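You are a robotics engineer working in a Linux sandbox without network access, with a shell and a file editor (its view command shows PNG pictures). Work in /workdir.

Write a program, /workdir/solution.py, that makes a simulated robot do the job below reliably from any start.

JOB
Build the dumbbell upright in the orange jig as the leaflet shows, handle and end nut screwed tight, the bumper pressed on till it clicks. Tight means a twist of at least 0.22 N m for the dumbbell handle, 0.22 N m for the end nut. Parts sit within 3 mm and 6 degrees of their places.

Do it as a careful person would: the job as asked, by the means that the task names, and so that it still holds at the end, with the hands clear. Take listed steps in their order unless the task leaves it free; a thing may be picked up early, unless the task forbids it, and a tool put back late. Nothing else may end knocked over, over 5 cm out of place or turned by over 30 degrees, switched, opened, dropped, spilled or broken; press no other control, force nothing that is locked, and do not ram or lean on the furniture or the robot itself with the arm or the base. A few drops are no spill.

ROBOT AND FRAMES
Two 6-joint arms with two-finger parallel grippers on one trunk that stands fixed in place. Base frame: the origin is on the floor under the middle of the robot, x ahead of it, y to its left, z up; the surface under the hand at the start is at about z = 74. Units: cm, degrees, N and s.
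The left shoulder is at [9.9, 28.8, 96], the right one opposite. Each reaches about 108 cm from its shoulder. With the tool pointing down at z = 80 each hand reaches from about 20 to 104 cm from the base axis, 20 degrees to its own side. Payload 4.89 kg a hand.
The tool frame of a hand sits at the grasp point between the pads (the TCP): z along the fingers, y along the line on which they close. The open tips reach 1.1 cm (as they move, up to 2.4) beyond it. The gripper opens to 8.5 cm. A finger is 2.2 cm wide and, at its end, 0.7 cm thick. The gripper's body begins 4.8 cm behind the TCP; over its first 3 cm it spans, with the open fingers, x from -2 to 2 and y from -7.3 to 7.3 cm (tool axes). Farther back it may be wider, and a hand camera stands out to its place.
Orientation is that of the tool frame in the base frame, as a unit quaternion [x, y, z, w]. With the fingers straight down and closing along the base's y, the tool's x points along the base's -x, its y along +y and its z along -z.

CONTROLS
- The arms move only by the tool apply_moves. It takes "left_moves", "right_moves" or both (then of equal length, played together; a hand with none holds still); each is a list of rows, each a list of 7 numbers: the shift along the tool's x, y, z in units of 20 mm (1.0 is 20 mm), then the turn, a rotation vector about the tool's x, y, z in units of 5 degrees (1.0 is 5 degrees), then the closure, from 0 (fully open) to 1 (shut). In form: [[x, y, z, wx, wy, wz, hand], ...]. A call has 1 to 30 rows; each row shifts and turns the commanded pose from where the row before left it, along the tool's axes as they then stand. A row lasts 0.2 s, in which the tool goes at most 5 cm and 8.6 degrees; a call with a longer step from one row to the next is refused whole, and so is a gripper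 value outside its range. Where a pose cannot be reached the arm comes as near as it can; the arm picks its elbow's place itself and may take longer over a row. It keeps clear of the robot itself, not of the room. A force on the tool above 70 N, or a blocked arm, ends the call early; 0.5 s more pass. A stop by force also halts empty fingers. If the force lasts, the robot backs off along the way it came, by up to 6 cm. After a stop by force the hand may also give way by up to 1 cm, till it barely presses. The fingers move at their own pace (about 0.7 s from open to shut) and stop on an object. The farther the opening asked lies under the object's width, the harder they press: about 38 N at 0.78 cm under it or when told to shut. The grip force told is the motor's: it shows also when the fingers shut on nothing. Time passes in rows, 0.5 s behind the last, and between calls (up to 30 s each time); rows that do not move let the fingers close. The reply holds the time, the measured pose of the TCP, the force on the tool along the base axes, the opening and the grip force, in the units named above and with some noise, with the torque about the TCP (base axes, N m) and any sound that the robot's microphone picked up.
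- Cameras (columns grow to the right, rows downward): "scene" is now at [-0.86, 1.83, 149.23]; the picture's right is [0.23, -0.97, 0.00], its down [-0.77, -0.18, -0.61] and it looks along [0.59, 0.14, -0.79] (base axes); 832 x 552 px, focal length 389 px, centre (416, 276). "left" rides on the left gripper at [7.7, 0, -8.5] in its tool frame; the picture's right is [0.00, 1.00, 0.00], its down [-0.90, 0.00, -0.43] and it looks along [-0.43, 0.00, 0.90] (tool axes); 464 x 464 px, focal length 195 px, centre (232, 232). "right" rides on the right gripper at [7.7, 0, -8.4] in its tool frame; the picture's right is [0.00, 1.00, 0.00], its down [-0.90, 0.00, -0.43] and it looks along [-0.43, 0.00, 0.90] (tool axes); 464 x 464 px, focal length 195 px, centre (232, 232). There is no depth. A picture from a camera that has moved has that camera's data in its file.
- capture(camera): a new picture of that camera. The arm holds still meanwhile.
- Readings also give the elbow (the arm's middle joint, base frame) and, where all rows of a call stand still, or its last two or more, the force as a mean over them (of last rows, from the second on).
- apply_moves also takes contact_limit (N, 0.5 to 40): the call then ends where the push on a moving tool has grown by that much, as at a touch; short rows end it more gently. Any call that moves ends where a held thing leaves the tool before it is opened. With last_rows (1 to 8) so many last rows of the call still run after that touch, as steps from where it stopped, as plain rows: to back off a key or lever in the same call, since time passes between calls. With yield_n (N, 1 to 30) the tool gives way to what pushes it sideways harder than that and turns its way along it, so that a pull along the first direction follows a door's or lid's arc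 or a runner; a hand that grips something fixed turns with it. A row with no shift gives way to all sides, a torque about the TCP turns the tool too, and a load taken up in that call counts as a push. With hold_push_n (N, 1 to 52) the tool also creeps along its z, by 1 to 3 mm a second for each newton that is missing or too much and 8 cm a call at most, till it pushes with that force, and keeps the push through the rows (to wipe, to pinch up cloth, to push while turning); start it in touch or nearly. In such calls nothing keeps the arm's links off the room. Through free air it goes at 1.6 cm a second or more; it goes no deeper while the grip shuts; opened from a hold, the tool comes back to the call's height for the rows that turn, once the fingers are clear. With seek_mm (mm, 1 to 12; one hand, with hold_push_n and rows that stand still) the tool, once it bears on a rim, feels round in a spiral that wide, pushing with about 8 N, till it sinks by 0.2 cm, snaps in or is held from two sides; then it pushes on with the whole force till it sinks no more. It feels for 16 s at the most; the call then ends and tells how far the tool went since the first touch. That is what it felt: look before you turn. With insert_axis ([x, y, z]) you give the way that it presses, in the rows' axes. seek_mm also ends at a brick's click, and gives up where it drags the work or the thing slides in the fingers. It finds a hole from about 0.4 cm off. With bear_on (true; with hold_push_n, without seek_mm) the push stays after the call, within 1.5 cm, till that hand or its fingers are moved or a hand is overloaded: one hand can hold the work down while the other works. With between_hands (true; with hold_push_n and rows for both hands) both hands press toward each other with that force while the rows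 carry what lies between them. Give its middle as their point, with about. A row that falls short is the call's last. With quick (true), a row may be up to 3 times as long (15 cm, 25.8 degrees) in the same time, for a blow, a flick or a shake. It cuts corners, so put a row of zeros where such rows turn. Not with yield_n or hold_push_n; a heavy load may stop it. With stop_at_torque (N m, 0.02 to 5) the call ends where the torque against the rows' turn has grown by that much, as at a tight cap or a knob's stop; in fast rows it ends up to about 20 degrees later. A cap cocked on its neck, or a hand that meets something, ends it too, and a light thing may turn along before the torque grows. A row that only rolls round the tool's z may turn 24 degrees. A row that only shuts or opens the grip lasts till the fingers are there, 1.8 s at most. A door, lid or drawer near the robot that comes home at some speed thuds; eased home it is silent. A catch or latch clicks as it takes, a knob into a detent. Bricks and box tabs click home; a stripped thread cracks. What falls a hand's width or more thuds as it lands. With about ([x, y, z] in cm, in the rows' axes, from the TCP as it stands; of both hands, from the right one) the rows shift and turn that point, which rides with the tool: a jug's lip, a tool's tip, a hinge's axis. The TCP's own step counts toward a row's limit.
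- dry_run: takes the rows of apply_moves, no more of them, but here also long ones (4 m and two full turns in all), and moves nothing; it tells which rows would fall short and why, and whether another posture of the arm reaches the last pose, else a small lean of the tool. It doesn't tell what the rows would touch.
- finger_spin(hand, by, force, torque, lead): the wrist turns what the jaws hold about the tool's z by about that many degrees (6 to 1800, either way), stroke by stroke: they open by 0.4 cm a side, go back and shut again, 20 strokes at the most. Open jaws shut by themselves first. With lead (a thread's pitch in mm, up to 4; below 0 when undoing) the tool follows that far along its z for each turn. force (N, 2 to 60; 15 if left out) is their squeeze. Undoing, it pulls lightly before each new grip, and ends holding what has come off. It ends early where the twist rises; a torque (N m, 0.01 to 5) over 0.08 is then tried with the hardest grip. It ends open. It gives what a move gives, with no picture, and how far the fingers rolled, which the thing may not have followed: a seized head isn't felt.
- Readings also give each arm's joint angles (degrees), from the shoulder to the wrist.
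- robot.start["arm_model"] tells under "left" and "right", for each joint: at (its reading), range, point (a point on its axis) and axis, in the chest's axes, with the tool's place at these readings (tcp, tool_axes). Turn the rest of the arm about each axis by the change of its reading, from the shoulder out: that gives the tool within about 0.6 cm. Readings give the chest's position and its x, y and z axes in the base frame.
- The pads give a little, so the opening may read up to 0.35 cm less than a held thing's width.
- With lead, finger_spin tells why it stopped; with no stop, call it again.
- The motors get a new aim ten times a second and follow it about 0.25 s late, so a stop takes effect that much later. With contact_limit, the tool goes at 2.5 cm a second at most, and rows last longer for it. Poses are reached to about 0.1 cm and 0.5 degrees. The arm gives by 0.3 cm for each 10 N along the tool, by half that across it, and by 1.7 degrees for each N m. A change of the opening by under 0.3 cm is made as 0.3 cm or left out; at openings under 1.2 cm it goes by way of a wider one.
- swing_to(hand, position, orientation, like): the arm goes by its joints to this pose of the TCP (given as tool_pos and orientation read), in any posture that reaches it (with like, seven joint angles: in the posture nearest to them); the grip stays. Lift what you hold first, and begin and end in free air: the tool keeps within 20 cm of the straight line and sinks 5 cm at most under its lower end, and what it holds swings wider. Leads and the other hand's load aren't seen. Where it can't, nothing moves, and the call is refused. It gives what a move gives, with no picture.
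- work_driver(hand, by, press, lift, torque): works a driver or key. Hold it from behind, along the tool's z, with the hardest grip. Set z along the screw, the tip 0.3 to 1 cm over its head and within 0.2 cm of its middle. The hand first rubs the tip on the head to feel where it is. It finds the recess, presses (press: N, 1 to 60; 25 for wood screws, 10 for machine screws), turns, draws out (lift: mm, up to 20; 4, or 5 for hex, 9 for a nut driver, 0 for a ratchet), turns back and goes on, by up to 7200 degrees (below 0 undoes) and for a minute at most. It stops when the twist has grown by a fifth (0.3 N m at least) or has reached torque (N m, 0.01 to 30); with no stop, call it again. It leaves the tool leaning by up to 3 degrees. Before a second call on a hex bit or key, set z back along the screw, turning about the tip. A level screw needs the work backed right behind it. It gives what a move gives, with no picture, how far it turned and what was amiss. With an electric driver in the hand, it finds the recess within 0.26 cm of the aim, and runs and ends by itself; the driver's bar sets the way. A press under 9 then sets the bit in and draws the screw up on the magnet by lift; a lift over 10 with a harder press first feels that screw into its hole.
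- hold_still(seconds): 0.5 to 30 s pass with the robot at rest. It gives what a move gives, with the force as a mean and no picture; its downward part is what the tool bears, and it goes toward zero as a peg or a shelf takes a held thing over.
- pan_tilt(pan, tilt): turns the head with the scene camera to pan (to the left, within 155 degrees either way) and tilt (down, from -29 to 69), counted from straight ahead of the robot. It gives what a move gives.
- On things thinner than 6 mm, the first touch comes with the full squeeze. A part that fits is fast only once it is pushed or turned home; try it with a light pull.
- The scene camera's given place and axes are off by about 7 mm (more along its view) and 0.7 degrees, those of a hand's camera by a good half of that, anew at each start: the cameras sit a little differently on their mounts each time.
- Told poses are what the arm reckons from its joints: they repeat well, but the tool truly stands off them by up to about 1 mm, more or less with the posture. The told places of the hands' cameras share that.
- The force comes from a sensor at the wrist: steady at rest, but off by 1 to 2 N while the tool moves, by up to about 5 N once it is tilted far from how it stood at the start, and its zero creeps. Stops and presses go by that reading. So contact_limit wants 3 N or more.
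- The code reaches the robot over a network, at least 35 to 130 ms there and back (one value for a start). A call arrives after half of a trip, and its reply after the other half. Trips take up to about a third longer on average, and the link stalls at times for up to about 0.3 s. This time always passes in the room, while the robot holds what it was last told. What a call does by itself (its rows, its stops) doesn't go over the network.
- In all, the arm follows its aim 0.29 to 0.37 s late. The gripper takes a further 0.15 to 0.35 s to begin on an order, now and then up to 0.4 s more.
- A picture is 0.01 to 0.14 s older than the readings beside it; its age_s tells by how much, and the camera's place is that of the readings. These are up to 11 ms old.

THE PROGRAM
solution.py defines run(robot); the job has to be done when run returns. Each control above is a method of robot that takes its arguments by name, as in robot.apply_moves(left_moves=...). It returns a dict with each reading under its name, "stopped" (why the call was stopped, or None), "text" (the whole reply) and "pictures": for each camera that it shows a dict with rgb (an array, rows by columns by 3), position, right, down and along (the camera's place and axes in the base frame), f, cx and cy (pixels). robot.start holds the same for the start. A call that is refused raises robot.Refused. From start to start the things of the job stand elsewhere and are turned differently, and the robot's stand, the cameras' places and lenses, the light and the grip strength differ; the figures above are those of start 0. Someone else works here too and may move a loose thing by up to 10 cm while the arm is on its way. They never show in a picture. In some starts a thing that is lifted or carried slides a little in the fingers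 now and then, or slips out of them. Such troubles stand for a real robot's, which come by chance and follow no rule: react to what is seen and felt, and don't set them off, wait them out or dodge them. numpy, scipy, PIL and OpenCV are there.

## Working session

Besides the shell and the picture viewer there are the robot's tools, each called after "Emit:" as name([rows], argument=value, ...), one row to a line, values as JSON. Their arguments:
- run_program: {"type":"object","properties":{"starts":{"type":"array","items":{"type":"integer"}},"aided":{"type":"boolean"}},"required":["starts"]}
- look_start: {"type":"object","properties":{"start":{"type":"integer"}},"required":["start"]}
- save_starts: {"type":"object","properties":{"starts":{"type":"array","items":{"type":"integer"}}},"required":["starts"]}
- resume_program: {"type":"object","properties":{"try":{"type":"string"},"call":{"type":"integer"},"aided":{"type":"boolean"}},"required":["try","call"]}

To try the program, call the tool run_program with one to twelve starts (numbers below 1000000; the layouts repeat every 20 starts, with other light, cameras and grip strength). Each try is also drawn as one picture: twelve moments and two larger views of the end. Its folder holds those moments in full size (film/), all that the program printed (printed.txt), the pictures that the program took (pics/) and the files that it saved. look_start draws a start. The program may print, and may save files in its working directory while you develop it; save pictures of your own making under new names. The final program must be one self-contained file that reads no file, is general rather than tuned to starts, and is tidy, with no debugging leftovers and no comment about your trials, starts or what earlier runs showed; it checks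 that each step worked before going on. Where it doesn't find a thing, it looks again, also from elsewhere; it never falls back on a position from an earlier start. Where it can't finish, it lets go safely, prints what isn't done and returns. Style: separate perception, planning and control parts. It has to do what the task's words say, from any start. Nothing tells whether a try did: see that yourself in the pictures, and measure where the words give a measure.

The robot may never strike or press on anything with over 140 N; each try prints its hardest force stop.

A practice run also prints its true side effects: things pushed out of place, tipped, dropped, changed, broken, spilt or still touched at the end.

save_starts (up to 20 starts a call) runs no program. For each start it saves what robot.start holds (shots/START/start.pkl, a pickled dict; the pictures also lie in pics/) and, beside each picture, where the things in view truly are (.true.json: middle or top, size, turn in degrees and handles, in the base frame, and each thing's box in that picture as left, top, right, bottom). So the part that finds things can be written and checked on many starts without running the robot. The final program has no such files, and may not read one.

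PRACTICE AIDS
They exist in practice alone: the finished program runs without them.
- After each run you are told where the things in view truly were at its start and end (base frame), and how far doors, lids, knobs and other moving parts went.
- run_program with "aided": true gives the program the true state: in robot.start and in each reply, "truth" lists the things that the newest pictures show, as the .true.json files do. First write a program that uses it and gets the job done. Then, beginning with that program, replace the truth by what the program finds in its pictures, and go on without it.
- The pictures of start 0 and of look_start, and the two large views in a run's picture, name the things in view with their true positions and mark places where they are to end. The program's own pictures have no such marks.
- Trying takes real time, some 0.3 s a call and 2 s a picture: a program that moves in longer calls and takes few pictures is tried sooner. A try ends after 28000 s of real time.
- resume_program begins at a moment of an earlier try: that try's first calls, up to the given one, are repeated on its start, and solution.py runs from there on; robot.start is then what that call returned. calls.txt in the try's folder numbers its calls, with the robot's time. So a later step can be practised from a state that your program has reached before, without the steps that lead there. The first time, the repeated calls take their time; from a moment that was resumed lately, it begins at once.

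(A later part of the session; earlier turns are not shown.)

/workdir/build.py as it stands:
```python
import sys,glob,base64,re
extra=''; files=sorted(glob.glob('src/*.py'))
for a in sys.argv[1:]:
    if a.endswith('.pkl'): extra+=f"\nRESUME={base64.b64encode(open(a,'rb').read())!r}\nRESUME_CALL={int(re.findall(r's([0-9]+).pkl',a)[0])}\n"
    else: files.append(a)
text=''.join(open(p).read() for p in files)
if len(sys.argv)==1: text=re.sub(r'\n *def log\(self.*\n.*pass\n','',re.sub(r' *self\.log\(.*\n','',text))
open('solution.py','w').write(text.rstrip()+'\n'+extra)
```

```bash
cd /workdir && cat src/40_job.py src/32_handling.py
```

```text
# ======================================================================================
# The job
# ======================================================================================

TIGHT, TIGHT_ENOUGH = 0.42, 0.30    # N m: what is aimed at, and what will do where the fingers slip first
STIFF = 0.1                         # N m: the rise of the twist at which quick turning ends
ROLL_RANGE = 150.0
THREAD_ENTRY = {'handle': 0.53, 'nut': 1.05}    # how far above its seat a thread begins to take
NUDGES = ((0, 0), (0.15, 0), (-0.15, 0), (0, 0.15), (0, -0.15), (0.3, 0), (-0.3, 0), (0, 0))
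MOST_TROUBLES, MOST_ACTIONS = 14, 60            # for any one of the leaflet's steps


class Job(Handler):
    """The leaflet's steps."""

    def __init__(self, robot):
        super().__init__(robot)
        self.fitter, self.spot = None, None     # the arm that set the last part on, and its pose then
        self.slip = None                        # a slip that has not been seen to yet

    def check_stack(self, arm, yaw):
        """Looks down on the stack.  Returns its axis, or None if the part last fitted does not show on top."""
        self.travel(arm, stack_look(self.world, self.world.built, yaw), FULL_OPENING)
        view = self.hand_view(arm, table_only=False)
        axis = measure_stack(view, self.world, self.world.built - 1)
        self.log('stack', None if axis is None else axis - self.world.jig)
        return axis

    def fit(self, grasp, step):
        """Takes a part and sets it on the stack."""
        world, part, arm = self.world, grasp.part, self.arms[grasp.side]

        def jig_yaw(grasp):
            over = station(world, arm.side, step, station_yaws(world, grasp))
            if over is None:
                raise Trouble('the jig is out of reach')
            return over[3]
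        axis, yaw = None, jig_yaw(grasp)
        if step:
            axis = self.check_stack(arm, yaw)
        self.take(grasp, lambda: direct_grasp(world, part, step, [arm.side]))
        seat = seat_pose(arm.hold, step, world.jig if axis is None else axis, yaw if step else jig_yaw(arm.hold))
        self.fitter, self.spot = arm, seat
        self.bring(arm, seat, step)
        self.spot, world.set_on = np.array([*arm.position, *seat[3:]]), True
        arm.release(max(grip_width(part) + 1.5, 5.3))

    def bring(self, arm, seat, step):
        """Lowers the held part onto its stud, or into the jig; where it meets the rim, it tries beside."""
        kind, rim = LEAFLET_ORDER[step], stud_tip(step) - seat_height(step)
        over = rim + slide_room(kind) + HOVER
        self.travel(arm, raised(seat, over))
        for nudge in NUDGES:
            pose = seat + np.array([*(tool_axes(seat)[:2, :2] @ nudge), 0, 0, 0])
            arm.go_exactly(raised(pose, over))
            arm.heard = ''
            if not arm.touch(raised(pose, -0.6)):
                raise Trouble(f'there is nothing under the {kind} part')
            height = arm.position[2] - seat[2]
            self.log('touch', kind, nudge, height, rim, arm.force, arm.torque)
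            if height > stud_tip(step) - seat_height(step) + SLIDE + 0.3:
                raise Trouble(f'the {kind} part has slid far in the fingers')
            if kind in THREAD_ENTRY:
                entered = self.start_thread(arm, kind)
            elif kind == 'bumper':
                entered = self.start_bumper(arm)
            elif kind == 'head' and height > rim - 0.6:
                entered = arm.push(10.0, rows=5, seek_mm=4) - seat[2] < min(max(rim, height) - 0.6, SLIDE)
                self.log('seek', arm.position - seat[:3], arm.force)
            else:
                for limit in (8.0, 12.0):
                    if 0.3 < arm.position[2] - seat[2] < rim - 0.3:
                        arm.touch(raised(pose, -0.6), limit)
                        self.log('again', arm.position[2] - seat[2], arm.force)
                entered = arm.position[2] - seat[2] < min(rim - 0.6, SLIDE + 0.2)
            if entered:
                return
            rim = max(rim, height)
            over = rim + 0.8
            arm.go(arm.at_height(seat[2] + over), step=1.0)
        raise Trouble(f'the {kind} part does not go on')

    def holds_fast(self, arm, pull):
        """Whether the gripped part stays where it is under a pull that grows by this much."""
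        pose = arm.pose.copy()
        fast = not arm.move(raised(pose, 0.8), step=0.1, contact_limit=pull) or arm.position[2] < pose[2] + 0.3
        self.log('pull', fast, arm.position[2] - pose[2], arm.force)
        if fast:
            arm.play([arm.row(shift=(0, 0, np.clip(-GIVE * arm.force[2], 0, 0.3)))])
        return fast

    # ---- threads ----

    def stroke(self, arm, free):
        """Turns the gripped part on as far as the wrist goes.  True if the twist over `free` rose on the way."""
        for end in (0.0, -ROLL_RANGE):
            before = arm.roll_angle
            if before > end + 5:
                stopped = not arm.roll(before - end, 7.0, hold_push_n=4.0, stop_at_torque=STIFF)
                arm.take_pose_as_told()
                self.world.slack = max(self.world.slack - (before - arm.roll_angle) * THREAD_PITCH / 360, 0.0)
                self.world.nut_yaw = arm.pose[3] + 30
                self.log('stroke', before - arm.roll_angle, stopped, self.world.slack, arm.position[2], arm.force, arm.torque[2] - free, arm.opening)
                if stopped or arm.torque[2] - free > 1.5 * STIFF:
                    return True
        return False

    def start_thread(self, arm, kind):
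        """Gives the held part a first turn.  True if its thread has taken."""
        self.world.slack = THREAD_ENTRY[kind]
        self.stroke(arm, arm.torque[2])
        return self.holds_fast(arm, 9.0)

    def reach_round(self, arm, pose, opening):
        """Brings the open fingers round the top of the stack.  They turn back with the palm clear of the stud."""
        if length(arm.pose[:2] - pose[:2]) > 1.0 or arm.pose[2] > pose[2] + 3.0:
            self.travel(arm, raised(pose, 8.0), opening)
        elif abs(pose[3] - arm.pose[3]) > 5:
            arm.go(arm.at_height(max(arm.pose[2], pose[2] + 0.8)))
            arm.roll(arm.pose[3] - pose[3], 20.0)
        arm.go_exactly(pose)

    def tighten(self, arm, free):
        """Turns on by small steps.  True once the twist over `free` is that of a tight thread."""
        twists = []
        while len(twists) < 16 and arm.roll_angle > -ROLL_RANGE - 8:
            arm.roll(float(np.clip((TIGHT + 0.05 - (twists or [0.2])[-1]) * 20, 2, 6)), 2.0)
            twists.append(arm.torque[2] - free)
            self.world.nut_yaw = arm.pose[3] + 30
            if twists[-1] > TIGHT or (len(twists) > 4 and min(twists[-4:]) > TIGHT_ENOUGH and twists[-1] < twists[-4] + 0.02):
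                self.log('twists', np.array(twists))
                return True
        self.log('twists', np.array(twists))
        return False

    def screw(self, arm, step):
        """Screws the handle by its collar, or the nut by its flats, stroke by stroke till it is tight."""
        world, kind = self.world, LEAFLET_ORDER[step]
        width, tips = (2 * COLLAR.radius, COLLAR.start + 0.3) if kind == 'handle' else (HEX_FLATS, 0.3)
        top_yaw = heading_at(arm.side, self.spot[:2]) + ROLL_RANGE + 10
        for _ in range(12):
            yaw = top_yaw - ((top_yaw - world.nut_yaw - 30) % 60 if kind == 'nut' else 10)
            height = seat_height(step) + world.slack + tips + tip_reach(width)
            self.reach_round(arm, np.array([*self.spot[:2], height, yaw, 0.0]), width + 1.5)
            free = arm.torque[2]
            gripped = arm.grip(width)
            tight = gripped and self.stroke(arm, free) and self.tighten(arm, free)
            arm.release(width + 1.5)
            if not gripped:
                raise Trouble(f'the fingers did not close on the {kind}')
            if tight:
                return
        raise Trouble(f'the {kind} does not get tight')

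    # ---- the bumper ----

    def start_bumper(self, arm):
        """Pushes the held bumper onto the boss as far as its soft grip allows."""
        if not has_clicked(arm.heard):
            arm.push(20.0)
        return True

    def press(self, arm, step):
        """Presses on the bumper with the shut fingers till it clicks."""
        if has_clicked(arm.heard):
            return
        world, top = self.world, np.array([*self.spot[:2], seat_height(step + 1) + tip_reach(0), self.spot[3], 0.0])
        self.rise_clear(arm)
        arm.set_opening(0.0)
        self.travel(arm, raised(top, 2.0))
        if arm.touch(raised(top, -0.7)) and arm.position[2] > top[2] - 0.3:
            self.log('top', arm.position[2] - top[2])
            for force in (20.0, 35.0, 50.0):
                height = arm.push(force) - top[2]
                self.log('press', force, height, arm.force, arm.heard)
                if has_clicked(arm.heard):
                    return
            if height < 0.05:
                return
        world.set_on, world.upset = False, True
        world.parts.append(Part('bumper', world.jig, rise=seat_height(step) - TABLE, doubtful=True))
        raise Trouble('the bumper does not click on')

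    # ---- going through the leaflet ----

    def rise_clear(self, arm):
        """Draws the fingers up clear of the stack."""
        top = max(cylinder[3] for cylinder in self.world.tower())
        arm.go(arm.at_height(max(arm.pose[2], top + tip_reach(0) + 1.5)), step=2.0)

    def fasten(self, step):
        """Finishes the step whose part has been set on."""
        world, arm = self.world, self.fitter
        if LEAFLET_ORDER[step] in THREAD_ENTRY:
            self.screw(arm, step)
        elif LEAFLET_ORDER[step] == 'bumper':
            self.press(arm, step)
        world.built, world.set_on, world.slack = step + 1, False, 0.0
        self.rise_clear(arm)

    def see_to_slip(self):
        """Finds the part that has slipped.  It may have come down on its place."""
        world, kind, place = self.world, self.slip.kind, self.slip.place
        self.slip, step = None, world.built
        if length(place - world.jig) < 8.0:
            self.examine(Part(kind, world.jig, rise=seat_height(step) - TABLE))
        for part in world.known(kind):
            if kind == LEAFLET_ORDER[step] and is_seated(part, world, step):
                world.parts.remove(part)
                world.set_on = True
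        if len(world.known(kind)) < world.wanted(kind):
            self.search(kind, place)

    def advance(self):
        """Does the next thing toward the leaflet's next step."""
        world, sides = self.world, self.sides
        step, kind = world.built, LEAFLET_ORDER[world.built]
        if world.set_on:
            return self.fasten(step)
        if self.slip:
            return self.see_to_slip()
        for part in world.parts:
            if part.doubtful:
                return self.examine(part)
        for part in world.parts:
            if part.askew and (length(part.at - world.jig) < 10.0 or kind == 'handle') and not cover_of(world, part):
                return self.set_right(part, anywhere)
        if not world.known(kind):
            return self.search(kind, world.jig)
        if kind == 'handle' and self.stage_one():
            return
        part = choose_part(world, kind, sides)

        def suits(moved):
            return direct_grasp(world, moved, step, sides, without=part)
        grasp = direct_grasp(world, part, step, sides)
        if grasp:
            self.fit(grasp, step)
        elif not part.stands:
            self.set_right(part, suits)
        elif not self.relay(part, suits):
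            self.make_room(part)

    def free_hands(self):
        """Sets down what a hand holds, and draws each hand back from what it is close to."""
        for arm in self.arms.values():
            if arm.hold:
                if length(arm.pose[:2] - self.world.jig) < JIG_RADIUS:
                    self.lift(arm)
                self.set_down(arm)
            elif length(arm.pose[:3] - park_pose(arm.side)[:3]) > 3:
                arm.release(max(arm.told_opening, arm.opening + 1.0))
                if arm.pose[2] < TABLE + 9 or Space(self.world, arm.side).clearance(arm.pose, arm.opening)[0] < 1.2:
                    arm.go(backed(arm.pose, 7.0), step=2.0)

    def take_note(self, trouble):
        """Draws the conclusions from what went wrong."""
        world, kind = self.world, LEAFLET_ORDER[self.world.built]
        print(f'step {world.built + 1}: {trouble}')
        if isinstance(trouble, Slip):
            self.slip, world.upset, world.refuted = trouble, True, []
        elif isinstance(trouble, Stuck):
            arm, part = self.arms[trouble.grasp.side], trouble.grasp.part
            if part.kind == kind and length(arm.pose[:2] - world.jig) < 0.5:
                self.fitter, self.spot, world.set_on = arm, arm.pose.copy(), True
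                world.slack, world.nut_yaw = 0.8 * THREAD_ENTRY.get(kind, 0.0), arm.pose[3] + 30
            else:
                world.parts.append(part)

    def do_step(self, step):
        troubles, shaken = 0, False
        for _ in range(MOST_ACTIONS):
            try:
                if shaken:
                    self.free_hands()
                    self.survey()
                    shaken = False
                self.advance()
            except Trouble as trouble:
                if self.world.built == step:
                    self.take_note(trouble)
                troubles, shaken = troubles + trouble.weight, True
            if self.world.built > step:
                return
            if troubles >= MOST_TROUBLES:
                break
        raise Trouble(f'step {step + 1} could not be done')

    def build(self):
        self.find_work_place()
        self.calibrate()
        while self.world.built < len(LEAFLET_ORDER):
            self.do_step(self.world.built)
        if self.check_stack(self.fitter, self.spot[3]) is None:
            print('the bumper does not show on top of the dumbbell')

    def withdraw(self):
        """Leaves the hands empty and clear of the work."""
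        for action in (self.free_hands, *(lambda arm=arm: self.park(arm) for arm in self.arms.values())):
            try:
                action()
            except Trouble as trouble:
                print(f'on withdrawing: {trouble}')


def run(robot):
    job = Job(robot)
    try:
        job.build()
    except Trouble as trouble:
        print(f'stopped: {trouble}')
    if job.world.jig is not None:
        job.withdraw()
    left = LEAFLET_ORDER[job.world.built:]
    print('not done: ' + ', '.join(left) if left else 'the dumbbell is built')
class Handler(Rig):
    """Taking loose parts, and setting them down where and how they are easier to take."""

    def look_closely(self, grasp, choose):
        """Measures a part from close by.  Returns the grasp that choose() then gives."""
        part = grasp.part
        for _ in range(3):
            arm, expected = self.arms[grasp.side], part.at
            self.travel(arm, backed(grasp.pose, LOOK_DISTANCE), grasp.opening)
            view = self.hand_view(arm)
            if part not in follow_parts(view, self.world) or not looks_its_kind(view, part, self.world):
                part.doubtful = True
                raise Trouble(f'the {part.kind} part is not as it was seen')
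            grasp = choose()
            if grasp is None:
                raise Trouble(f'there is no room to grip the {part.kind} part')
            if length(part.at - expected) < 2.0:
                return grasp
        raise Trouble(f'the {part.kind} part does not hold still')

    def take(self, grasp, choose):
        """Grips a part and lifts it.  Returns the arm that has it."""
        part = grasp.part
        if not part.askew:
            grasp = self.look_closely(grasp, choose)
        arm, before = self.arms[grasp.side], backed(grasp.pose, LOOK_DISTANCE)
        if length(arm.pose[:3] - before[:3]) > 2.6 or length(arm.pose[3:] - before[3:]) > 12:
            self.travel(arm, before, grasp.opening)
        arm.told_opening = grasp.opening
        arm.go(backed(grasp.pose, 7.0 if part.kind == 'handle' else 4.5), step=2.5, settle=1)
        part.doubtful = True
        if arm.touch(grasp.pose, limit=6.0) and length(arm.position - grasp.pose[:3]) > 0.3:
            raise Trouble(f'the fingers met something above the {part.kind} part')
        grasp = grasp._replace(pose=np.array([*arm.position, *grasp.pose[3:]]))
        if not arm.grip(grip_width(part), 0.7 * part.askew, soft=part.kind == 'bumper'):
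            arm.set_opening(grasp.opening)
            raise Trouble(f'the fingers did not close on the {part.kind} part')
        self.world.parts.remove(part)
        arm.hold = grasp
        self.lift(arm)
        return arm

    def lift(self, arm):
        """Lifts the held part; from the stack with care, and till it is above the stud."""
        world = self.world
        if length(arm.pose[:2] - world.jig) > JIG_RADIUS:
            return arm.go(raised(arm.pose, CARRY_LIFT), step=1.6)
        over = max(cylinder[3] for cylinder in world.tower()) + SLIDE + HOVER + (arm.load[:, 2] + arm.load[:, 3]).max()
        if arm.pose[2] < over and arm.touch(arm.at_height(over), limit=10.0):
            grasp = arm.hold
            arm.release(grasp.opening)
            raise Stuck(grasp)

    def set_down(self, arm, suits=anywhere):
        """Sets the held part down on a free place, if possible on one that suits; else where it was taken."""
        world, grasp, avoid = self.world, arm.hold, []
        while True:
            moved, pose = (plan_move(world, grasp, suits, avoid) or plan_move(world, grasp, avoid=avoid)
                           or (grasp.part, grasp.pose))
            if arm.pose[2] < pose[2] + CARRY_LIFT - 1:
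                arm.go(arm.at_height(pose[2] + CARRY_LIFT), step=2.0)
            self.travel(arm, raised(pose, CARRY_LIFT))
            arm.touch(raised(pose, -0.3), limit=4.0)
            if arm.position[2] < pose[2] + slide_room(moved.kind) + 0.3 or len(avoid) > 1:
                break
            avoid.append(moved.at)
            arm.go(raised(pose, CARRY_LIFT), step=1.5)
        arm.release(release_opening(grasp))
        world.parts.append(moved)
        arm.go(backed(arm.pose, LOOK_DISTANCE), step=2.5)

    def move_part(self, grasps, suits, insist=True):
        """Moves a part with the first of grasps() that leads to a free place; with insist, to one that suits."""
        def choose():
            return next((grasp for grasp in grasps() if plan_move(self.world, grasp, suits if insist else anywhere)), None)
        grasp = choose()
        if grasp:
            self.set_down(self.take(grasp, choose), suits)
        return grasp is not None

    def relay(self, part, suits):
        """Moves a part as it lies to a free place that suits.  False if that can't be done."""
        return self.move_part(lambda: moving_grasps(self.world, part, self.sides), suits)

    def set_right(self, part, suits):
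        """Turns a part toward upright, or else moves it or a neighbour so that this can be done."""
        world, sides = self.world, self.sides
        if not (self.move_part(lambda: righting_grasps(world, part, sides), suits, insist=False)
                or self.relay(part, lambda moved: righting_grasps(world, moved, sides, without=part))):
            self.make_room(part)

    def make_room(self, part):
        """Moves away a neighbour of a part that can't be gripped, or else draws that part into the open."""
        cover = cover_of(self.world, part)
        for other in sorted(self.world.parts, key=lambda other: (other is not cover, length(other.at - part.at)))[:4]:
            if other is part or length(other.at - part.at) > 16:
                continue
            if self.relay(other, lambda moved: length(moved.at - part.at) > 14):
                return
        self.drag(cover or part)

    def drag(self, part):
        """Draws a part along the table with the shut fingers pressed lightly on it."""
        plan = plan_drag(self.world, part, self.sides)
        part.doubtful = True
        if plan is None:
            raise Trouble(f'the {part.kind} part is out of reach')
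        side, pose, shift = plan
        arm = self.arms[side]
        self.travel(arm, backed(pose, LOOK_DISTANCE), 0.0)
        arm.go(backed(pose, 2.5), step=2.5, settle=1)
        if arm.touch(backed(pose, -1.0), limit=4.0):
            self.world.upset, self.world.refuted = True, []
            arm.move(arm.pose + shift, step=0.3, hold_push_n=4.0)
            arm.take_pose_as_told()
            part.at = part.at + 0.7 * shift[:2]
        arm.go(backed(arm.pose, LOOK_DISTANCE), step=2.0)

    def stage_one(self):
        """Moves one part that would be hard to reach past the upright handle.  False if there is none to move."""
        world, sides = self.world, self.sides
        for part in world.parts:
            if part.kind == 'handle' or cover_of(world, part):
                continue

            def suits(moved):
                return easy_later(world, moved, sides, without=part)
            if not part.askew and not easy_later(world, part, sides) and self.relay(part, suits):
                return True
        return False
```

```bash
cd /workdir && cat src/30_control.py src/31_rig.py
```

```text
# ======================================================================================
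# Control
# ======================================================================================

GIVE = 0.05             # cm by which an arm gives for each newton along its tool


def has_clicked(sounds):
    return 'snap' in sounds or 'click' in sounds


class Slip(Trouble):
    """A part has left the fingers."""

    def __init__(self, kind, place):
        super().__init__(f'the {kind} part slipped out of the fingers')
        self.kind, self.place = kind, place


class Stuck(Trouble):
    """A gripped part does not come off the stack."""

    def __init__(self, grasp):
        super().__init__(f'the {grasp.part.kind} part is fast on the stack')
        self.grasp = grasp


class Arm:
    """One arm with its gripper and camera.  Keeps track of the pose that it was last told."""

    def __init__(self, robot, side):
        self.robot, self.side = robot, side
        self.mount = np.zeros(6)        # the correction of the camera's mount
        self.offset = np.zeros(3)       # from the arm's own reckoning to the world's
        self.hold = None                # the grasp with which it holds a loose part
        self.told_opening = FULL_OPENING
        self.heard = ''                 # the sounds since this was last cleared
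        self.read(robot.start)
        self.take_pose_as_told()

    def read(self, reply):
        side = self.side
        self.position = np.array(reply[side + '_tool_pos'], float) + self.offset
        self.axes = Rotation.from_quat(reply[side + '_orientation']).as_matrix()
        self.force = np.array(reply.get(side + '_mean force', reply[side + '_force']), float)
        self.torque = np.array(reply[side + '_ft_torque'], float)
        self.opening = reply[side + '_opening']
        self.stopped = reply.get('stopped')
        self.heard += ''.join(line for line in reply.get('text', '').lower().split('\n') if line.startswith('heard'))

    def take_pose_as_told(self):
        self.told_position, self.told_axes = self.position.copy(), self.axes.copy()
        yaw = bearing(self.axes[:2, 1]) - 90
        pitch = np.degrees(np.arctan2(self.axes[2, 0], -self.axes[2, 2]))
        self.pose = np.array([*self.position, yaw, pitch])
        heading = posture(self.side, self.pose).heading[0]
        self.pose[3] = heading + wrap(yaw - heading)

    def calibrate(self, mount, shift):
        self.mount, self.offset = mount, self.offset + shift
        self.position = self.position + shift
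        self.take_pose_as_told()

    @property
    def roll_angle(self):
        return posture(self.side, self.pose).roll[0]

    @property
    def load(self):
        return self.hold and sliding_load(self.hold.part, self.hold.pose)

    def at_height(self, z):
        return np.array([*self.pose[:2], z, *self.pose[3:]])

    def picture(self):
        return self.robot.capture(camera=self.side)['pictures'][self.side]

    # ---- moves ----

    def row(self, shift=(0, 0, 0), turn=(0, 0, 0)):
        closure = np.clip(1 - self.told_opening / FULL_OPENING, 0, 1)
        return [float(v) for v in (*np.divide(shift, 2.0), *np.divide(turn, 5.0), closure)]

    def play(self, rows, **options):
        """Runs rows, in as many calls as they need.  True if nothing stopped them."""
        for first in range(0, len(rows), 30):
            try:
                self.read(self.robot.apply_moves(**{self.side + '_moves': rows[first:first + 30]}, **options))
            except self.robot.Refused as refusal:
                self.take_pose_as_told()
                raise Trouble(f'a move was refused: {refusal}') from refusal
            if self.stopped:
                self.take_pose_as_told()
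            self.check_hold()
            if self.stopped:
                return False
        return True

    def rows_to(self, goal, step, turn):
        start = np.array([*self.told_position, *self.pose[3:]])
        count = max(1, int(np.ceil(max(length(goal[:3] - start[:3]) / step, length(goal[3:] - start[3:]) / turn))))
        rows = []
        for pose in between(start, goal, count + 1)[1:]:
            axes = tool_axes(pose)
            rows.append(self.row((pose[:3] - self.told_position) @ self.told_axes,
                                 Rotation.from_matrix(self.told_axes.T @ axes).as_rotvec(degrees=True)))
            self.told_position, self.told_axes = pose[:3], axes
        self.pose = goal.copy()
        return rows

    def move(self, goal, step=4.5, turn=7.0, settle=0, **options):
        """Goes straight toward a pose.  True if the call was not stopped on the way."""
        rows = self.rows_to(np.array(goal, float), step, turn)
        if not self.play(rows + [self.row()] * settle, **options):
            return False
        miss = self.position - self.told_position
        twist = Rotation.from_matrix(self.told_axes.T @ self.axes).as_rotvec()
        if length(miss) > 0.6 or length(twist) > 0.05:
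            self.take_pose_as_told()
        elif settle:
            self.told_position = self.told_position + miss / 2
            self.told_axes = self.told_axes @ Rotation.from_rotvec(twist / 2).as_matrix()
        return True

    def go(self, goal, **options):
        """A move through free air."""
        if not self.move(goal, **options):
            raise Trouble(f'the {self.side} arm was stopped: {self.stopped}')
        if length(self.position - goal[:3]) > 2.0:
            raise Trouble(f'the {self.side} arm fell short')

    def go_exactly(self, goal):
        for _ in range(3):
            if length(self.position[:2] - goal[:2]) < 0.05 and length(self.pose - goal) < 0.05:
                return
            self.go(goal, step=2.5, settle=1)

    def touch(self, goal, limit=5.0):
        """Goes gently toward a pose.  True if something was touched on the way."""
        return not self.move(goal, step=0.45, contact_limit=limit)

    def push(self, force, rows=8, **options):
        """Pushes along the tool with this force, then eases off.  Returns the height at which it pushed."""
        self.play([self.row()] * rows, hold_push_n=force, **options)
        height = self.position[2]
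        for _ in range(5):
            if self.force[2] > 3.0:
                self.play([self.row(shift=(0, 0, -GIVE * self.force[2]))])
        self.take_pose_as_told()
        return height

    def roll(self, degrees, rate, **options):
        """Turns about the tool's axis, clockwise seen from above, at this many degrees a row.  True if not stopped."""
        count = int(np.ceil(abs(degrees) / rate))
        done = self.play([self.row(turn=(0, 0, degrees / count))] * count, **options)
        if done:
            self.told_axes = self.told_axes @ Rotation.from_rotvec([0, 0, degrees], degrees=True).as_matrix()
            self.pose[3] -= degrees
        return done

    # ---- fingers ----

    def set_opening(self, opening):
        self.told_opening = float(np.clip(opening, 0, FULL_OPENING))
        self.play([self.row()])

    def grip(self, width, more=0.0, soft=False):
        """Shuts, on a soft thing only a little.  True if something of this width, or up to `more`, is in the fingers."""
        self.set_opening(width - 0.9 if soft else 0.0)
        return self.has(width) and self.opening < width + more + 0.3

    def has(self, width):
        return self.opening > max(width - 0.8, self.told_opening + 0.15)

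    def check_hold(self):
        if self.hold and (not self.has(grip_width(self.hold.part)) or 'left the tool' in (self.stopped or '')):
            kind, self.hold = self.hold.part.kind, None
            self.take_pose_as_told()
            raise Slip(kind, self.position[:2])

    def release(self, opening):
        self.hold = None
        self.set_opening(opening)
        self.take_pose_as_told()


class Rig:
    """The robot in its work place: getting about and looking."""

    def __init__(self, robot):
        self.robot, self.world = robot, World()
        self.arms = {side: Arm(robot, side) for side in SIDES}
        self.sides = []                         # the arms whose cameras are calibrated
        self.scene_offset = np.zeros(3)

    def log(self, *_):
        pass

    def travel(self, arm, goal, opening=None):
        for other in self.arms.values():
            if other is not arm:
                self.park(other)
        self.follow_route(arm, goal, opening)

    def follow_route(self, arm, goal, opening=None):
        width = arm.opening if opening is None else max(opening, arm.opening)
        route = Space(self.world, arm.side).route(arm.pose, goal, width, arm.load)
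        if opening is not None:
            arm.told_opening = opening
        for leg, pose in enumerate(route, 1):
            arm.go(pose, step=3.5 if arm.hold else 4.5, settle=int(leg == len(route)))

    def park(self, arm):
        if length(arm.pose[:3] - park_pose(arm.side)[:3]) > 3:
            self.follow_route(arm, park_pose(arm.side))

    def scene_view(self):
        view = View(self.robot.capture(camera='scene')['pictures']['scene'], np.zeros(6), self.scene_offset)
        for arm in self.arms.values():
            view.hide_spheres(*arm_cover(arm.side, arm.pose, arm.opening))
        view.read_colours(lifted(level_grid((40, -25), (85, 35), 1.0), TABLE))
        return view

    def hand_view(self, arm, table_only=True):
        """A picture of the hand's camera; with table_only, the leaflet and the jig are left out of it."""
        world, view = self.world, View(arm.picture(), arm.mount, arm.offset)
        view.hide_spheres(*arm_cover(arm.side, arm.pose, arm.opening))
        past_the_hand = view.seen.copy()
        view.hide_leaflet(world.leaflet)
        view.hide_cylinders(world.tower(), 0.1)
        grid = table_grid(world, 1.5, 3.0)
        view.read_colours(lifted(grid[length(grid - view.position[:2]) < 45], TABLE))
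        if not table_only:
            view.seen = past_the_hand
        return view

    def find_work_place(self):
        """Finds the table, the leaflet and the jig, if need be with the head turned."""
        world, (pan, tilt) = self.world, self.robot.start['head pan, tilt']
        for arm in self.arms.values():
            arm.go(arm.at_height(max(arm.pose[2], CLEAR_HEIGHT + 3)))
            arm.go(park_pose(arm.side))
        for turn in (None, (pan + 15, tilt - 5), (pan - 15, tilt - 5), (0, 45)):
            if turn:
                self.robot.pan_tilt(pan=turn[0], tilt=turn[1])
            view = self.scene_view()
            world.table = find_table(view)
            world.leaflet = find_leaflet(view, table_grid(world, 1.0, 5.0))
            if world.leaflet is not None:
                view.hide_leaflet(world.leaflet)
                world.jig = find_jig(view, table_grid(world, 0.5, 3.0))
                if world.jig is not None:
                    return take_stock(view, world)
        raise Trouble('the jig or the leaflet was not found')

    def calibrate(self):
        """Calibrates each hand's camera on the empty jig, and with that finds the jig exactly."""
        world = self.world
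        for side in sorted(SIDES, key=lambda side: -SIDES[side] * world.jig[1]):
            arm, views = self.arms[side], []
            try:
                for pose in calibration_poses(world, side):
                    self.travel(arm, pose)
                    views.append(self.hand_view(arm, table_only=False))
                mount, jig, quality = calibrate(views, world.jig)
            except Trouble as trouble:
                print(f'the {side} camera is not calibrated: {trouble}')
                continue
            if quality < 0.6:
                continue
            if not self.sides:
                shift = jig[:2] - world.jig
                for xy in [world.jig, world.table, world.leaflet[:2], self.scene_offset[:2]]:
                    xy += shift
                for part in world.parts:
                    part.at = part.at + shift
                world.jig_yaw = find_tabs(views, world.jig, jig[3])
            arm.calibrate(mount, lifted(world.jig, TABLE) - jig[:3])
            self.sides.append(side)
        if not self.sides:
            raise Trouble('no hand camera could be calibrated')

    def survey(self):
        for arm in self.arms.values():
            self.park(arm)
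        view = self.scene_view()
        take_stock(view, self.world)
        return view

    def examine(self, sought, reach=3.5):
        """Looks from several sides at the place of a part that may lie anyhow, and enters what is there."""
        world, views = self.world, []
        side, poses = examining_poses(world, self.sides, sought.middle)
        for pose in poses:
            self.travel(self.arms[side], pose, FULL_OPENING)
            views.append(self.hand_view(self.arms[side], table_only=False))
        found = read_place(views, world, sought, reach) if len(views) > 1 else []
        self.log('found', *[(p.kind, p.at, round(p.yaw), round(p.tilt), round(p.rise, 2), round(p.score, 1)) for p in found])
        if sought in world.parts:
            world.parts.remove(sought)
        for part in found:
            world.add(part)
        if all(part.kind != sought.kind for part in found):
            world.refuted.append((sought.kind, sought.at))

    def sweep(self, start):
        """Views of the table: the scene camera's, then those of the hands' cameras all over it."""
        yield self.survey()
        for side, pose in search_poses(self.world, self.sides, start):
            self.travel(self.arms[side], pose, FULL_OPENING)
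            yield self.hand_view(self.arms[side])

    def search(self, kind, start):
        """Looks for one more part of this kind, beginning round a place."""
        world, count = self.world, len(self.world.known(kind))
        for view in self.sweep(start):
            for xy in find_strays(view, world, kind)[:3]:
                if len(world.known(kind)) <= count:
                    self.examine(Part(kind, xy, tilt=90.0 * (kind == 'handle')), reach=9.0 if kind == 'handle' else 4.0)
            if len(world.known(kind)) > count:
                return
        world.refuted.clear()
        raise NotFound(f'a {kind} part is missing')
```

```bash
cd /workdir && cat src/00_model.py; cat dev/debug.py dev/sum3.py dev/sum.py
```

```text
"""Builds the dumbbell of the leaflet upright in the orange jig.

Parts of this file: the model of the job, perception, planning, control, and the job itself.
Lengths are in cm, angles in degrees, all in the robot's base frame.  A pose of a hand is
(x, y, z, yaw, pitch): fingers down, pitched about their closing line, then turned about the vertical.
"""
import functools
import itertools
from collections import namedtuple
from dataclasses import dataclass

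import cv2
import numpy as np
from scipy.ndimage import gaussian_filter1d
from scipy.optimize import least_squares
from scipy.spatial.transform import Rotation

# ======================================================================================
# Model of the job
# ======================================================================================

TABLE = 74.0
UP = np.array([0.0, 0.0, 1.0])
FULL_OPENING = 8.5
SLIDE, LONG_SLIDE = 1.3, 5.0    # how far a flat part, and a long one, may slide in fingers that still hold it

# radius and height of a part's main body, how far up from its underside its middle is, and the width gripped
Shape = namedtuple('Shape', 'radius height middle width')
SHAPES = {
    'head': Shape(2.3, 1.7, 3.8, 1.16),
    'green': Shape(2.35, 1.0, 0.5, 4.7),
    'yellow': Shape(2.55, 1.12, 0.56, 5.1),
    'blue': Shape(2.75, 1.23, 0.62, 5.5),
    'red': Shape(2.95, 1.37, 0.68, 5.9),
    'handle': Shape(1.95, 17.45, 6.45, 2.8),
    'nut': Shape(2.3, 1.7, 0.85, 4.0),
    'bumper': Shape(1.65, 1.2, 0.6, 3.3),
}
HEXAGONS = ('head', 'nut')
DISCS = ('green', 'yellow', 'blue', 'red')
LEAFLET_ORDER = ('head',) + DISCS + ('handle',) + DISCS[::-1] + ('nut', 'bumper')
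HANDLE_STEP, NUT_STEP = LEAFLET_ORDER.index('handle'), LEAFLET_ORDER.index('nut')

JIG_RADIUS, JIG_HEIGHT, JIG_FLOOR, JIG_TAB = 4.56, 1.93, 0.63, 5.4
POCKET_FLATS, HEX_FLATS, HEX_FACE_FLATS = 4.19, 4.0, 3.82
STUD_RADIUS, TIP_RADIUS, HEAD_LENGTH = 0.58, 0.49, 7.6
NUT_LENGTH, BOSS_RADIUS, HUB_RADIUS = 2.4, 1.05, 1.25
THREAD_PITCH = 0.175
Section = namedtuple('Section', 'start end radius')
SOCKET, GRIP, NECK = Section(0.0, 1.9, 1.95), Section(2.75, 8.45, 1.42), Section(8.45, 10.6, 1.3)
COLLAR, TOP_STUD = Section(10.6, 11.65, 1.9), Section(11.65, 17.45, STUD_RADIUS)
HANDLE_MIDDLE = SHAPES['handle'].middle
LEAFLET_WIDTH, LEAFLET_HEIGHT, LEAFLET_LEAN, LEAFLET_DEPTH = 42.0, 26.4, 15.0, 19.3


class Trouble(Exception):
    """A step did not go as it should."""
    weight = 1          # toward giving that step up


class NotFound(Trouble):
    weight = 5


@dataclass(eq=False)
class Part:
    """A loose part.  Its axis leans by `tilt` toward `yaw`; if it doesn't lean, `yaw` is toward a flat."""
    kind: str
    at: np.ndarray              # where its middle is
    yaw: float = 0.0
    tilt: float = 0.0
    rise: float = 0.0           # how far its lowest point is above the table
    score: float = 0.0
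    doubtful: bool = False      # it may lie anyhow, and has to be looked at from several sides

    @property
    def axis(self):
        return leaning(self.yaw, self.tilt)

    @property
    def middle(self):
        return lifted(self.at, TABLE + self.rise + resting_height(self.kind, self.tilt))

    @property
    def stands(self):
        """Upright on the table."""
        return self.tilt == 0 and self.rise == 0

    @property
    def askew(self):
        """Not as parts are laid out: upright on the table, or the handle lying on it."""
        return self.rise > 0 or self.tilt not in ((0, 90) if self.kind == 'handle' else (0,))

    def point(self, along):
        """The point of its axis this far from its underside."""
        return self.middle + (along - SHAPES[self.kind].middle) * self.axis


def unit(angle):
    """The level unit vector(s) at this angle."""
    a = np.radians(angle)
    return np.stack([np.cos(a), np.sin(a)], -1)


def bearing(vector):
    return np.degrees(np.arctan2(vector[..., 1], vector[..., 0]))


def wrap(angle, period=360.0):
    return (angle + period / 2) % period - period / 2


def length(vectors):
    return np.linalg.norm(vectors, axis=-1)


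def lifted(xy, z):
    """Level points with a height added."""
    xy = np.asarray(xy, float)
    return np.concatenate([xy, np.broadcast_to(z, xy.shape[:-1])[..., None]], -1)


def leaning(yaw, tilt):
    """The unit vector(s) that lean from the vertical by `tilt` toward `yaw`."""
    cos, sin = np.moveaxis(unit(tilt), -1, 0)
    return lifted(unit(yaw) * sin[..., None], cos)


def sections(kind):
    """A part as cylinders along its axis, from its underside up."""
    if kind == 'handle':
        return [SOCKET, GRIP, NECK, COLLAR, TOP_STUD]
    body = Section(0.0, SHAPES[kind].height, SHAPES[kind].radius)
    tops = {'head': [Section(body.end, HEAD_LENGTH, STUD_RADIUS)], 'nut': [Section(body.end, NUT_LENGTH, BOSS_RADIUS)]}
    return [body] + tops.get(kind, [])


def resting_height(kind, tilt):
    """How high the middle of a part is above the ground that it touches at this tilt."""
    cos, sin = np.moveaxis(unit(tilt), -1, 0)
    widest = HEX_FLATS / 2 if kind in HEXAGONS else np.inf
    return np.max([min(section.radius, widest) * np.abs(sin) - (along - SHAPES[kind].middle) * cos
                   for section in sections(kind) for along in section[:2]], 0)


def tip_reach(opening):
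    """How far the finger tips stand beyond the TCP at this opening."""
    return 1.07 + 5.715 * (np.sqrt(1 - (opening / 11.43 - 0.093) ** 2) - 0.759)


def by_stud(part):
    """Whether a part is gripped by its stud."""
    return part.kind == 'head' or (part.kind == 'handle' and part.tilt < 20)


def grip_width(part):
    return 2 * STUD_RADIUS if by_stud(part) else SHAPES[part.kind].width


def slide_room(kind):
    return LONG_SLIDE if kind in ('head', 'handle') else SLIDE


def leaflet_corners(leaflet):
    """Foot line, top edge and back foot of a leaflet given as (x, y, angle) of its foot line's middle."""
    back, along = unit(leaflet[2]), unit(leaflet[2] + 90) * LEAFLET_WIDTH / 2
    profile = ((0, 0), (LEAFLET_LEAN, LEAFLET_HEIGHT), (LEAFLET_DEPTH, 0))
    return np.array([[*(leaflet[:2] + depth * back + side * along), TABLE + height]
                     for depth, height in profile for side in (1, -1)])


def outline(part):
    """A loose part as upright cylinders (x, y, radius, top)."""
    cos, sin = np.abs(unit(part.tilt))
    cylinders = []
    for start, end, radius in sections(part.kind):
        count = 1 + int((end - start) * sin / 1.4)
        half = (end - start) / count / 2
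        for x, y, z in (part.point(along) for along in np.linspace(start + half, end - half, count)):
            cylinders.append((x, y, radius, z + radius * sin + half * cos))
    return cylinders


def part_spheres(part):
    """A loose part as the centres and radii of spheres."""
    spheres, across = [], np.array([leaning(part.yaw, part.tilt + 90), lifted(unit(part.yaw + 90), 0.0)])
    for start, end, radius in sections(part.kind):
        ball = min(radius, (end - start) / 2)
        rim = (radius - ball) * unit(np.arange(0, 360, 30)) @ across if radius > ball else np.zeros((1, 3))
        for along in np.linspace(start + ball, end - ball, 1 + int((end - start) / ball - 1.5)):
            spheres += [(*centre, ball) for centre in part.point(along) + rim]
    return np.array(spheres)[:, :3], np.array(spheres)[:, 3]


def seat_height(step):
    """Where the underside of the leaflet's part number `step` belongs."""
    rise = {'handle': COLLAR.end}
    return TABLE + JIG_FLOOR + sum(rise.get(kind, SHAPES[kind].height) for kind in LEAFLET_ORDER[:step])


def stud_tip(step):
    """The height of the tip over which part number `step` goes."""
    if step <= HANDLE_STEP:
        return seat_height(0) + HEAD_LENGTH if step else TABLE + JIG_HEIGHT
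    if step <= NUT_STEP:
        return seat_height(HANDLE_STEP) + SHAPES['handle'].height
    return seat_height(NUT_STEP) + NUT_LENGTH


class World:
    """What is known of the work place."""

    def __init__(self):
        self.table = None       # the outline of its top, counter-clockwise
        self.leaflet = None     # (x, y, angle) of the middle of its foot line
        self.jig = None
        self.jig_yaw = None     # toward one of its tabs, which is also toward a flat of its pocket
        self.parts = []         # the loose parts on the table
        self.built = 0          # how many of the leaflet's parts are in place
        self.set_on = False     # the next part is on the others, but not yet fastened
        self.slack = 0.0        # how far that part still has to go down
        self.nut_yaw = 0.0      # toward a flat of the nut, once it is on
        self.upset = False      # something has fallen, so parts may lie anyhow
        self.refuted = []       # (kind, place) where a close look showed no such part

    def tower(self, built=None):
        """The jig and what stands in it as upright cylinders (x, y, radius, top)."""
        built = self.built + self.set_on if built is None else built
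        levels = [(JIG_RADIUS, TABLE + JIG_HEIGHT)]
        levels += [(SHAPES[kind].radius, seat_height(step + 1)) for step, kind in enumerate(LEAFLET_ORDER[:built])]
        if 0 < built < len(LEAFLET_ORDER):
            levels.append((STUD_RADIUS, stud_tip(built) + self.slack))
        if self.jig_yaw is None:
            tabs = [(*self.jig, JIG_TAB + 1.4, TABLE + 0.8)]
        else:
            tabs = [(*(self.jig + side * JIG_TAB * unit(self.jig_yaw)), 1.4, TABLE + 0.8) for side in (1, -1)]
        return [(*self.jig, radius, top) for radius, top in levels] + tabs

    def inside_table(self, xy):
        """How far level points lie inside the table's outline."""
        edge = np.roll(self.table, -1, 0) - self.table
        inward = np.stack([-edge[:, 1], edge[:, 0]], 1) / length(edge)[:, None]
        return ((np.asarray(xy)[..., None, :] - self.table) * inward).sum(-1).min(-1)

    def inside_walls(self, xy):
        """How far level points lie inside the table's far and side edges, where walls may be."""
        return self.inside_table(np.stack([np.maximum(xy[..., 0], self.table[:, 0].mean()), xy[..., 1]], -1))

    def known(self, kind):
        return [part for part in self.parts if part.kind == kind]

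    def is_refuted(self, kind, xy):
        return any(kind == other and length(xy - place) < 2.0 for other, place in self.refuted)

    def add(self, part):
        """Enters a part that was seen from close by, in place of what was less well known of it."""
        rivals = sorted(self.known(part.kind), key=lambda other: (length(other.at - part.at) > 3.0, not other.doubtful))
        if rivals and (len(rivals) >= self.wanted(part.kind) or length(rivals[0].at - part.at) < 3.0):
            self.parts.remove(rivals[0])
        self.parts.append(part)

    def wanted(self, kind):
        """How many parts of this kind are still to be fitted."""
        return LEAFLET_ORDER[self.built + self.set_on:].count(kind)




# ---- debug hooks ----
import pickle as _pk, time as _time, copy as _copy, base64 as _b64
np.set_printoptions(suppress=True,precision=2,linewidth=250)
_L=open('log.txt','w'); _S={'n':0,'clock':0,'truth':None,'job':None,'calls':0}
def _fmt(x): return f'{x:.2f}' if isinstance(x,(float,np.floating)) else str(x)
def _log(*a): _L.write(f"{_S['clock']:6.1f} c{_S['calls']} "+' '.join(map(_fmt,a))+'\n'); _L.flush()
Job.log=lambda self,*a:_log(*a)
_print=print
def print(*a):
    _log('PRINT',*a)
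    if not str(a[0]).startswith('step'): _print(*a)
class _Proxy:
    def __init__(s,r): s._r=r; s.start=r.start; s.Refused=r.Refused
    def __getattr__(s,n):
        f=getattr(s._r,n)
        def g(*a,**k):
            _S['calls']+=1; r=f(*a,**k); _S['clock']=r.get('clock',_S['clock']); _S['reply']=r
            if 'truth' in r: _S['truth']=r['truth']
            return r
        return g
_read=Arm.read
def _r(self,reply):
    _read(self,reply)
    hd=[l for l in reply.get('text','').split('\n') if l.startswith('heard')]
    if hd or (self.stopped and 'as much as was asked' not in self.stopped and 'torque grew' not in self.stopped): _log('  !',self.side,(self.stopped or '').split(';')[0],hd,self.position,self.opening)
Arm.read=_r
def _state(j): return dict(world=j.world.__dict__|{'parts':[p.__dict__ for p in j.world.parts]},arms={s:(a.pose,a.opening,a.position,a.axes) for s,a in j.arms.items()},clock=_S['clock'],cal={s:(a.mount,a.offset) for s,a in j.arms.items()},sides=j.sides,scene_offset=j.scene_offset,truth=_S['truth'],fitter=j.fitter and j.fitter.side,spot=j.spot,slip=j.slip and (j.slip.kind,j.slip.place))
def _wrap(name):
    f=getattr(Job,name,None)
    if f is None: return
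    def g(self,*a,**k):
        _S['job']=self; d=[(x.part.kind,x.part.at,x.side,x.pose,round(x.opening,1),round(x.gap,2)) if isinstance(x,Grasp) else (x.kind,x.at) if isinstance(x,Part) else x.side if isinstance(x,Arm) else x for x in a if not callable(x) and not isinstance(x,View)]
        if name=='advance': _pk.dump(_state(self),open(f"s{_S['calls']:03d}.pkl",'wb')); d=[self.world.built]
        _log(name,*[_fmt(y) for x in d for y in (x if isinstance(x,tuple) else [x])]); r=f(self,*a,**k)
        if name in('survey','find_work_place'): _log('  parts',' '.join(f"{p.kind[:3]}{p.at.round(1)}{'?'*p.doubtful}{int(p.tilt) or ''}" for p in self.world.parts))
        if name=='calibrate': _log('  cal',self.world.jig,self.world.jig_yaw,[(x.mount,x.offset) for x in self.arms.values()])
        if name=='take': _log('  took',r.hold.part.at,r.hold.part.score,r.hold.pose,r.hold.gap,r.opening)
        if name=='set_down': _log('  put',self.world.parts[-1].at)
        return r
    setattr(Job,name,g)
for _n in ('advance','take','set_down','survey','find_work_place','calibrate','search','make_room','drag','set_right','examine','fasten'): _wrap(_n)
_vi=View.__init__
def _v(self,picture,mount,offset):
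    _vi(self,picture,mount,offset); j=_S['job']; _S['n']+=1
    if j: _pk.dump(dict(P=picture,mount=mount,offset=offset,**_state(j)),open(f"v{_S['n']:03d}.pkl",'wb')); _log('  view',_S['n'])
View.__init__=_v
_run=run
def run(robot):
    if globals().get('RESUME'):
        o=_pk.loads(_b64.b64decode(RESUME)); _S['calls']=RESUME_CALL
        def restore(j):
            j.world.__dict__.update(o['world']); j.world.parts=[Part(**p) for p in o['world']['parts']]; j.sides=o['sides']; j.scene_offset=o['scene_offset']; _S['job']=j; j.fitter=j.arms.get(o.get('fitter')); j.spot=o.get('spot'); j.slip=o.get('slip') and Slip(*o['slip'])
            for s,a in j.arms.items(): a.calibrate(*o['cal'][s]); a.told_opening=a.opening
        Job.find_work_place=restore; Job.calibrate=lambda j:globals().get('after_resume',lambda j:None)(j)
    _run(_Proxy(robot))
import sys,glob,re
for d in sorted(glob.glob('/workdir/runs/'+sys.argv[1]+'*')):
    L=open(d+'/log.txt').read().split('\n'); print('==',d[-12:],L[-2][:7])
    for l in L:
        if re.search(r'PRINT|  ! |stack None|pull False|found|set_right|make_room|drag|search| truth \(',l) and not re.search('sank and bears|heard: snap|heard: thud|slipped out',l):
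            print(' ',re.sub(r'np.float64|array','',l[7:])[:170].replace('stopped in row','row').replace(' hand)',')'))
import sys,glob,re
for d in sorted(glob.glob('/workdir/runs/'+sys.argv[1]+'*')):
    L=open(d+'/log.txt').read().split('\n'); print('==',d[-12:],L[-2][:7])
    for l in L:
        m=re.search(r'touch (\w+) \((.*?)\) (\S+) (\S+)',l)
        if m:
            k,n,h,rim=m.groups(); h=float(h)
            exp={'handle':0.56,'nut':1.0,'bumper':0.5}.get(k,0.03)
            if abs(h-exp)>0.15 or n!='0, 0' or k=='bumper': print(' ',l[7:].split('[')[0])
        elif re.search(r'PRINT|  ! |push|press|top |seek|stack None|pull False|examine|found|twists .{22}',l) and 'sank and bears' not in l: print(' ',l[7:150].replace('stopped in row','row').replace(' hand)',')'))
```

```bash
cd /workdir && sed -i 's/^SEED=0;/SEED=1;/' dev/exp_slip.py && python build.py dev/debug.py dev/exp_slip.py && python -c "import solution" && echo ok
```

```text
ok
```

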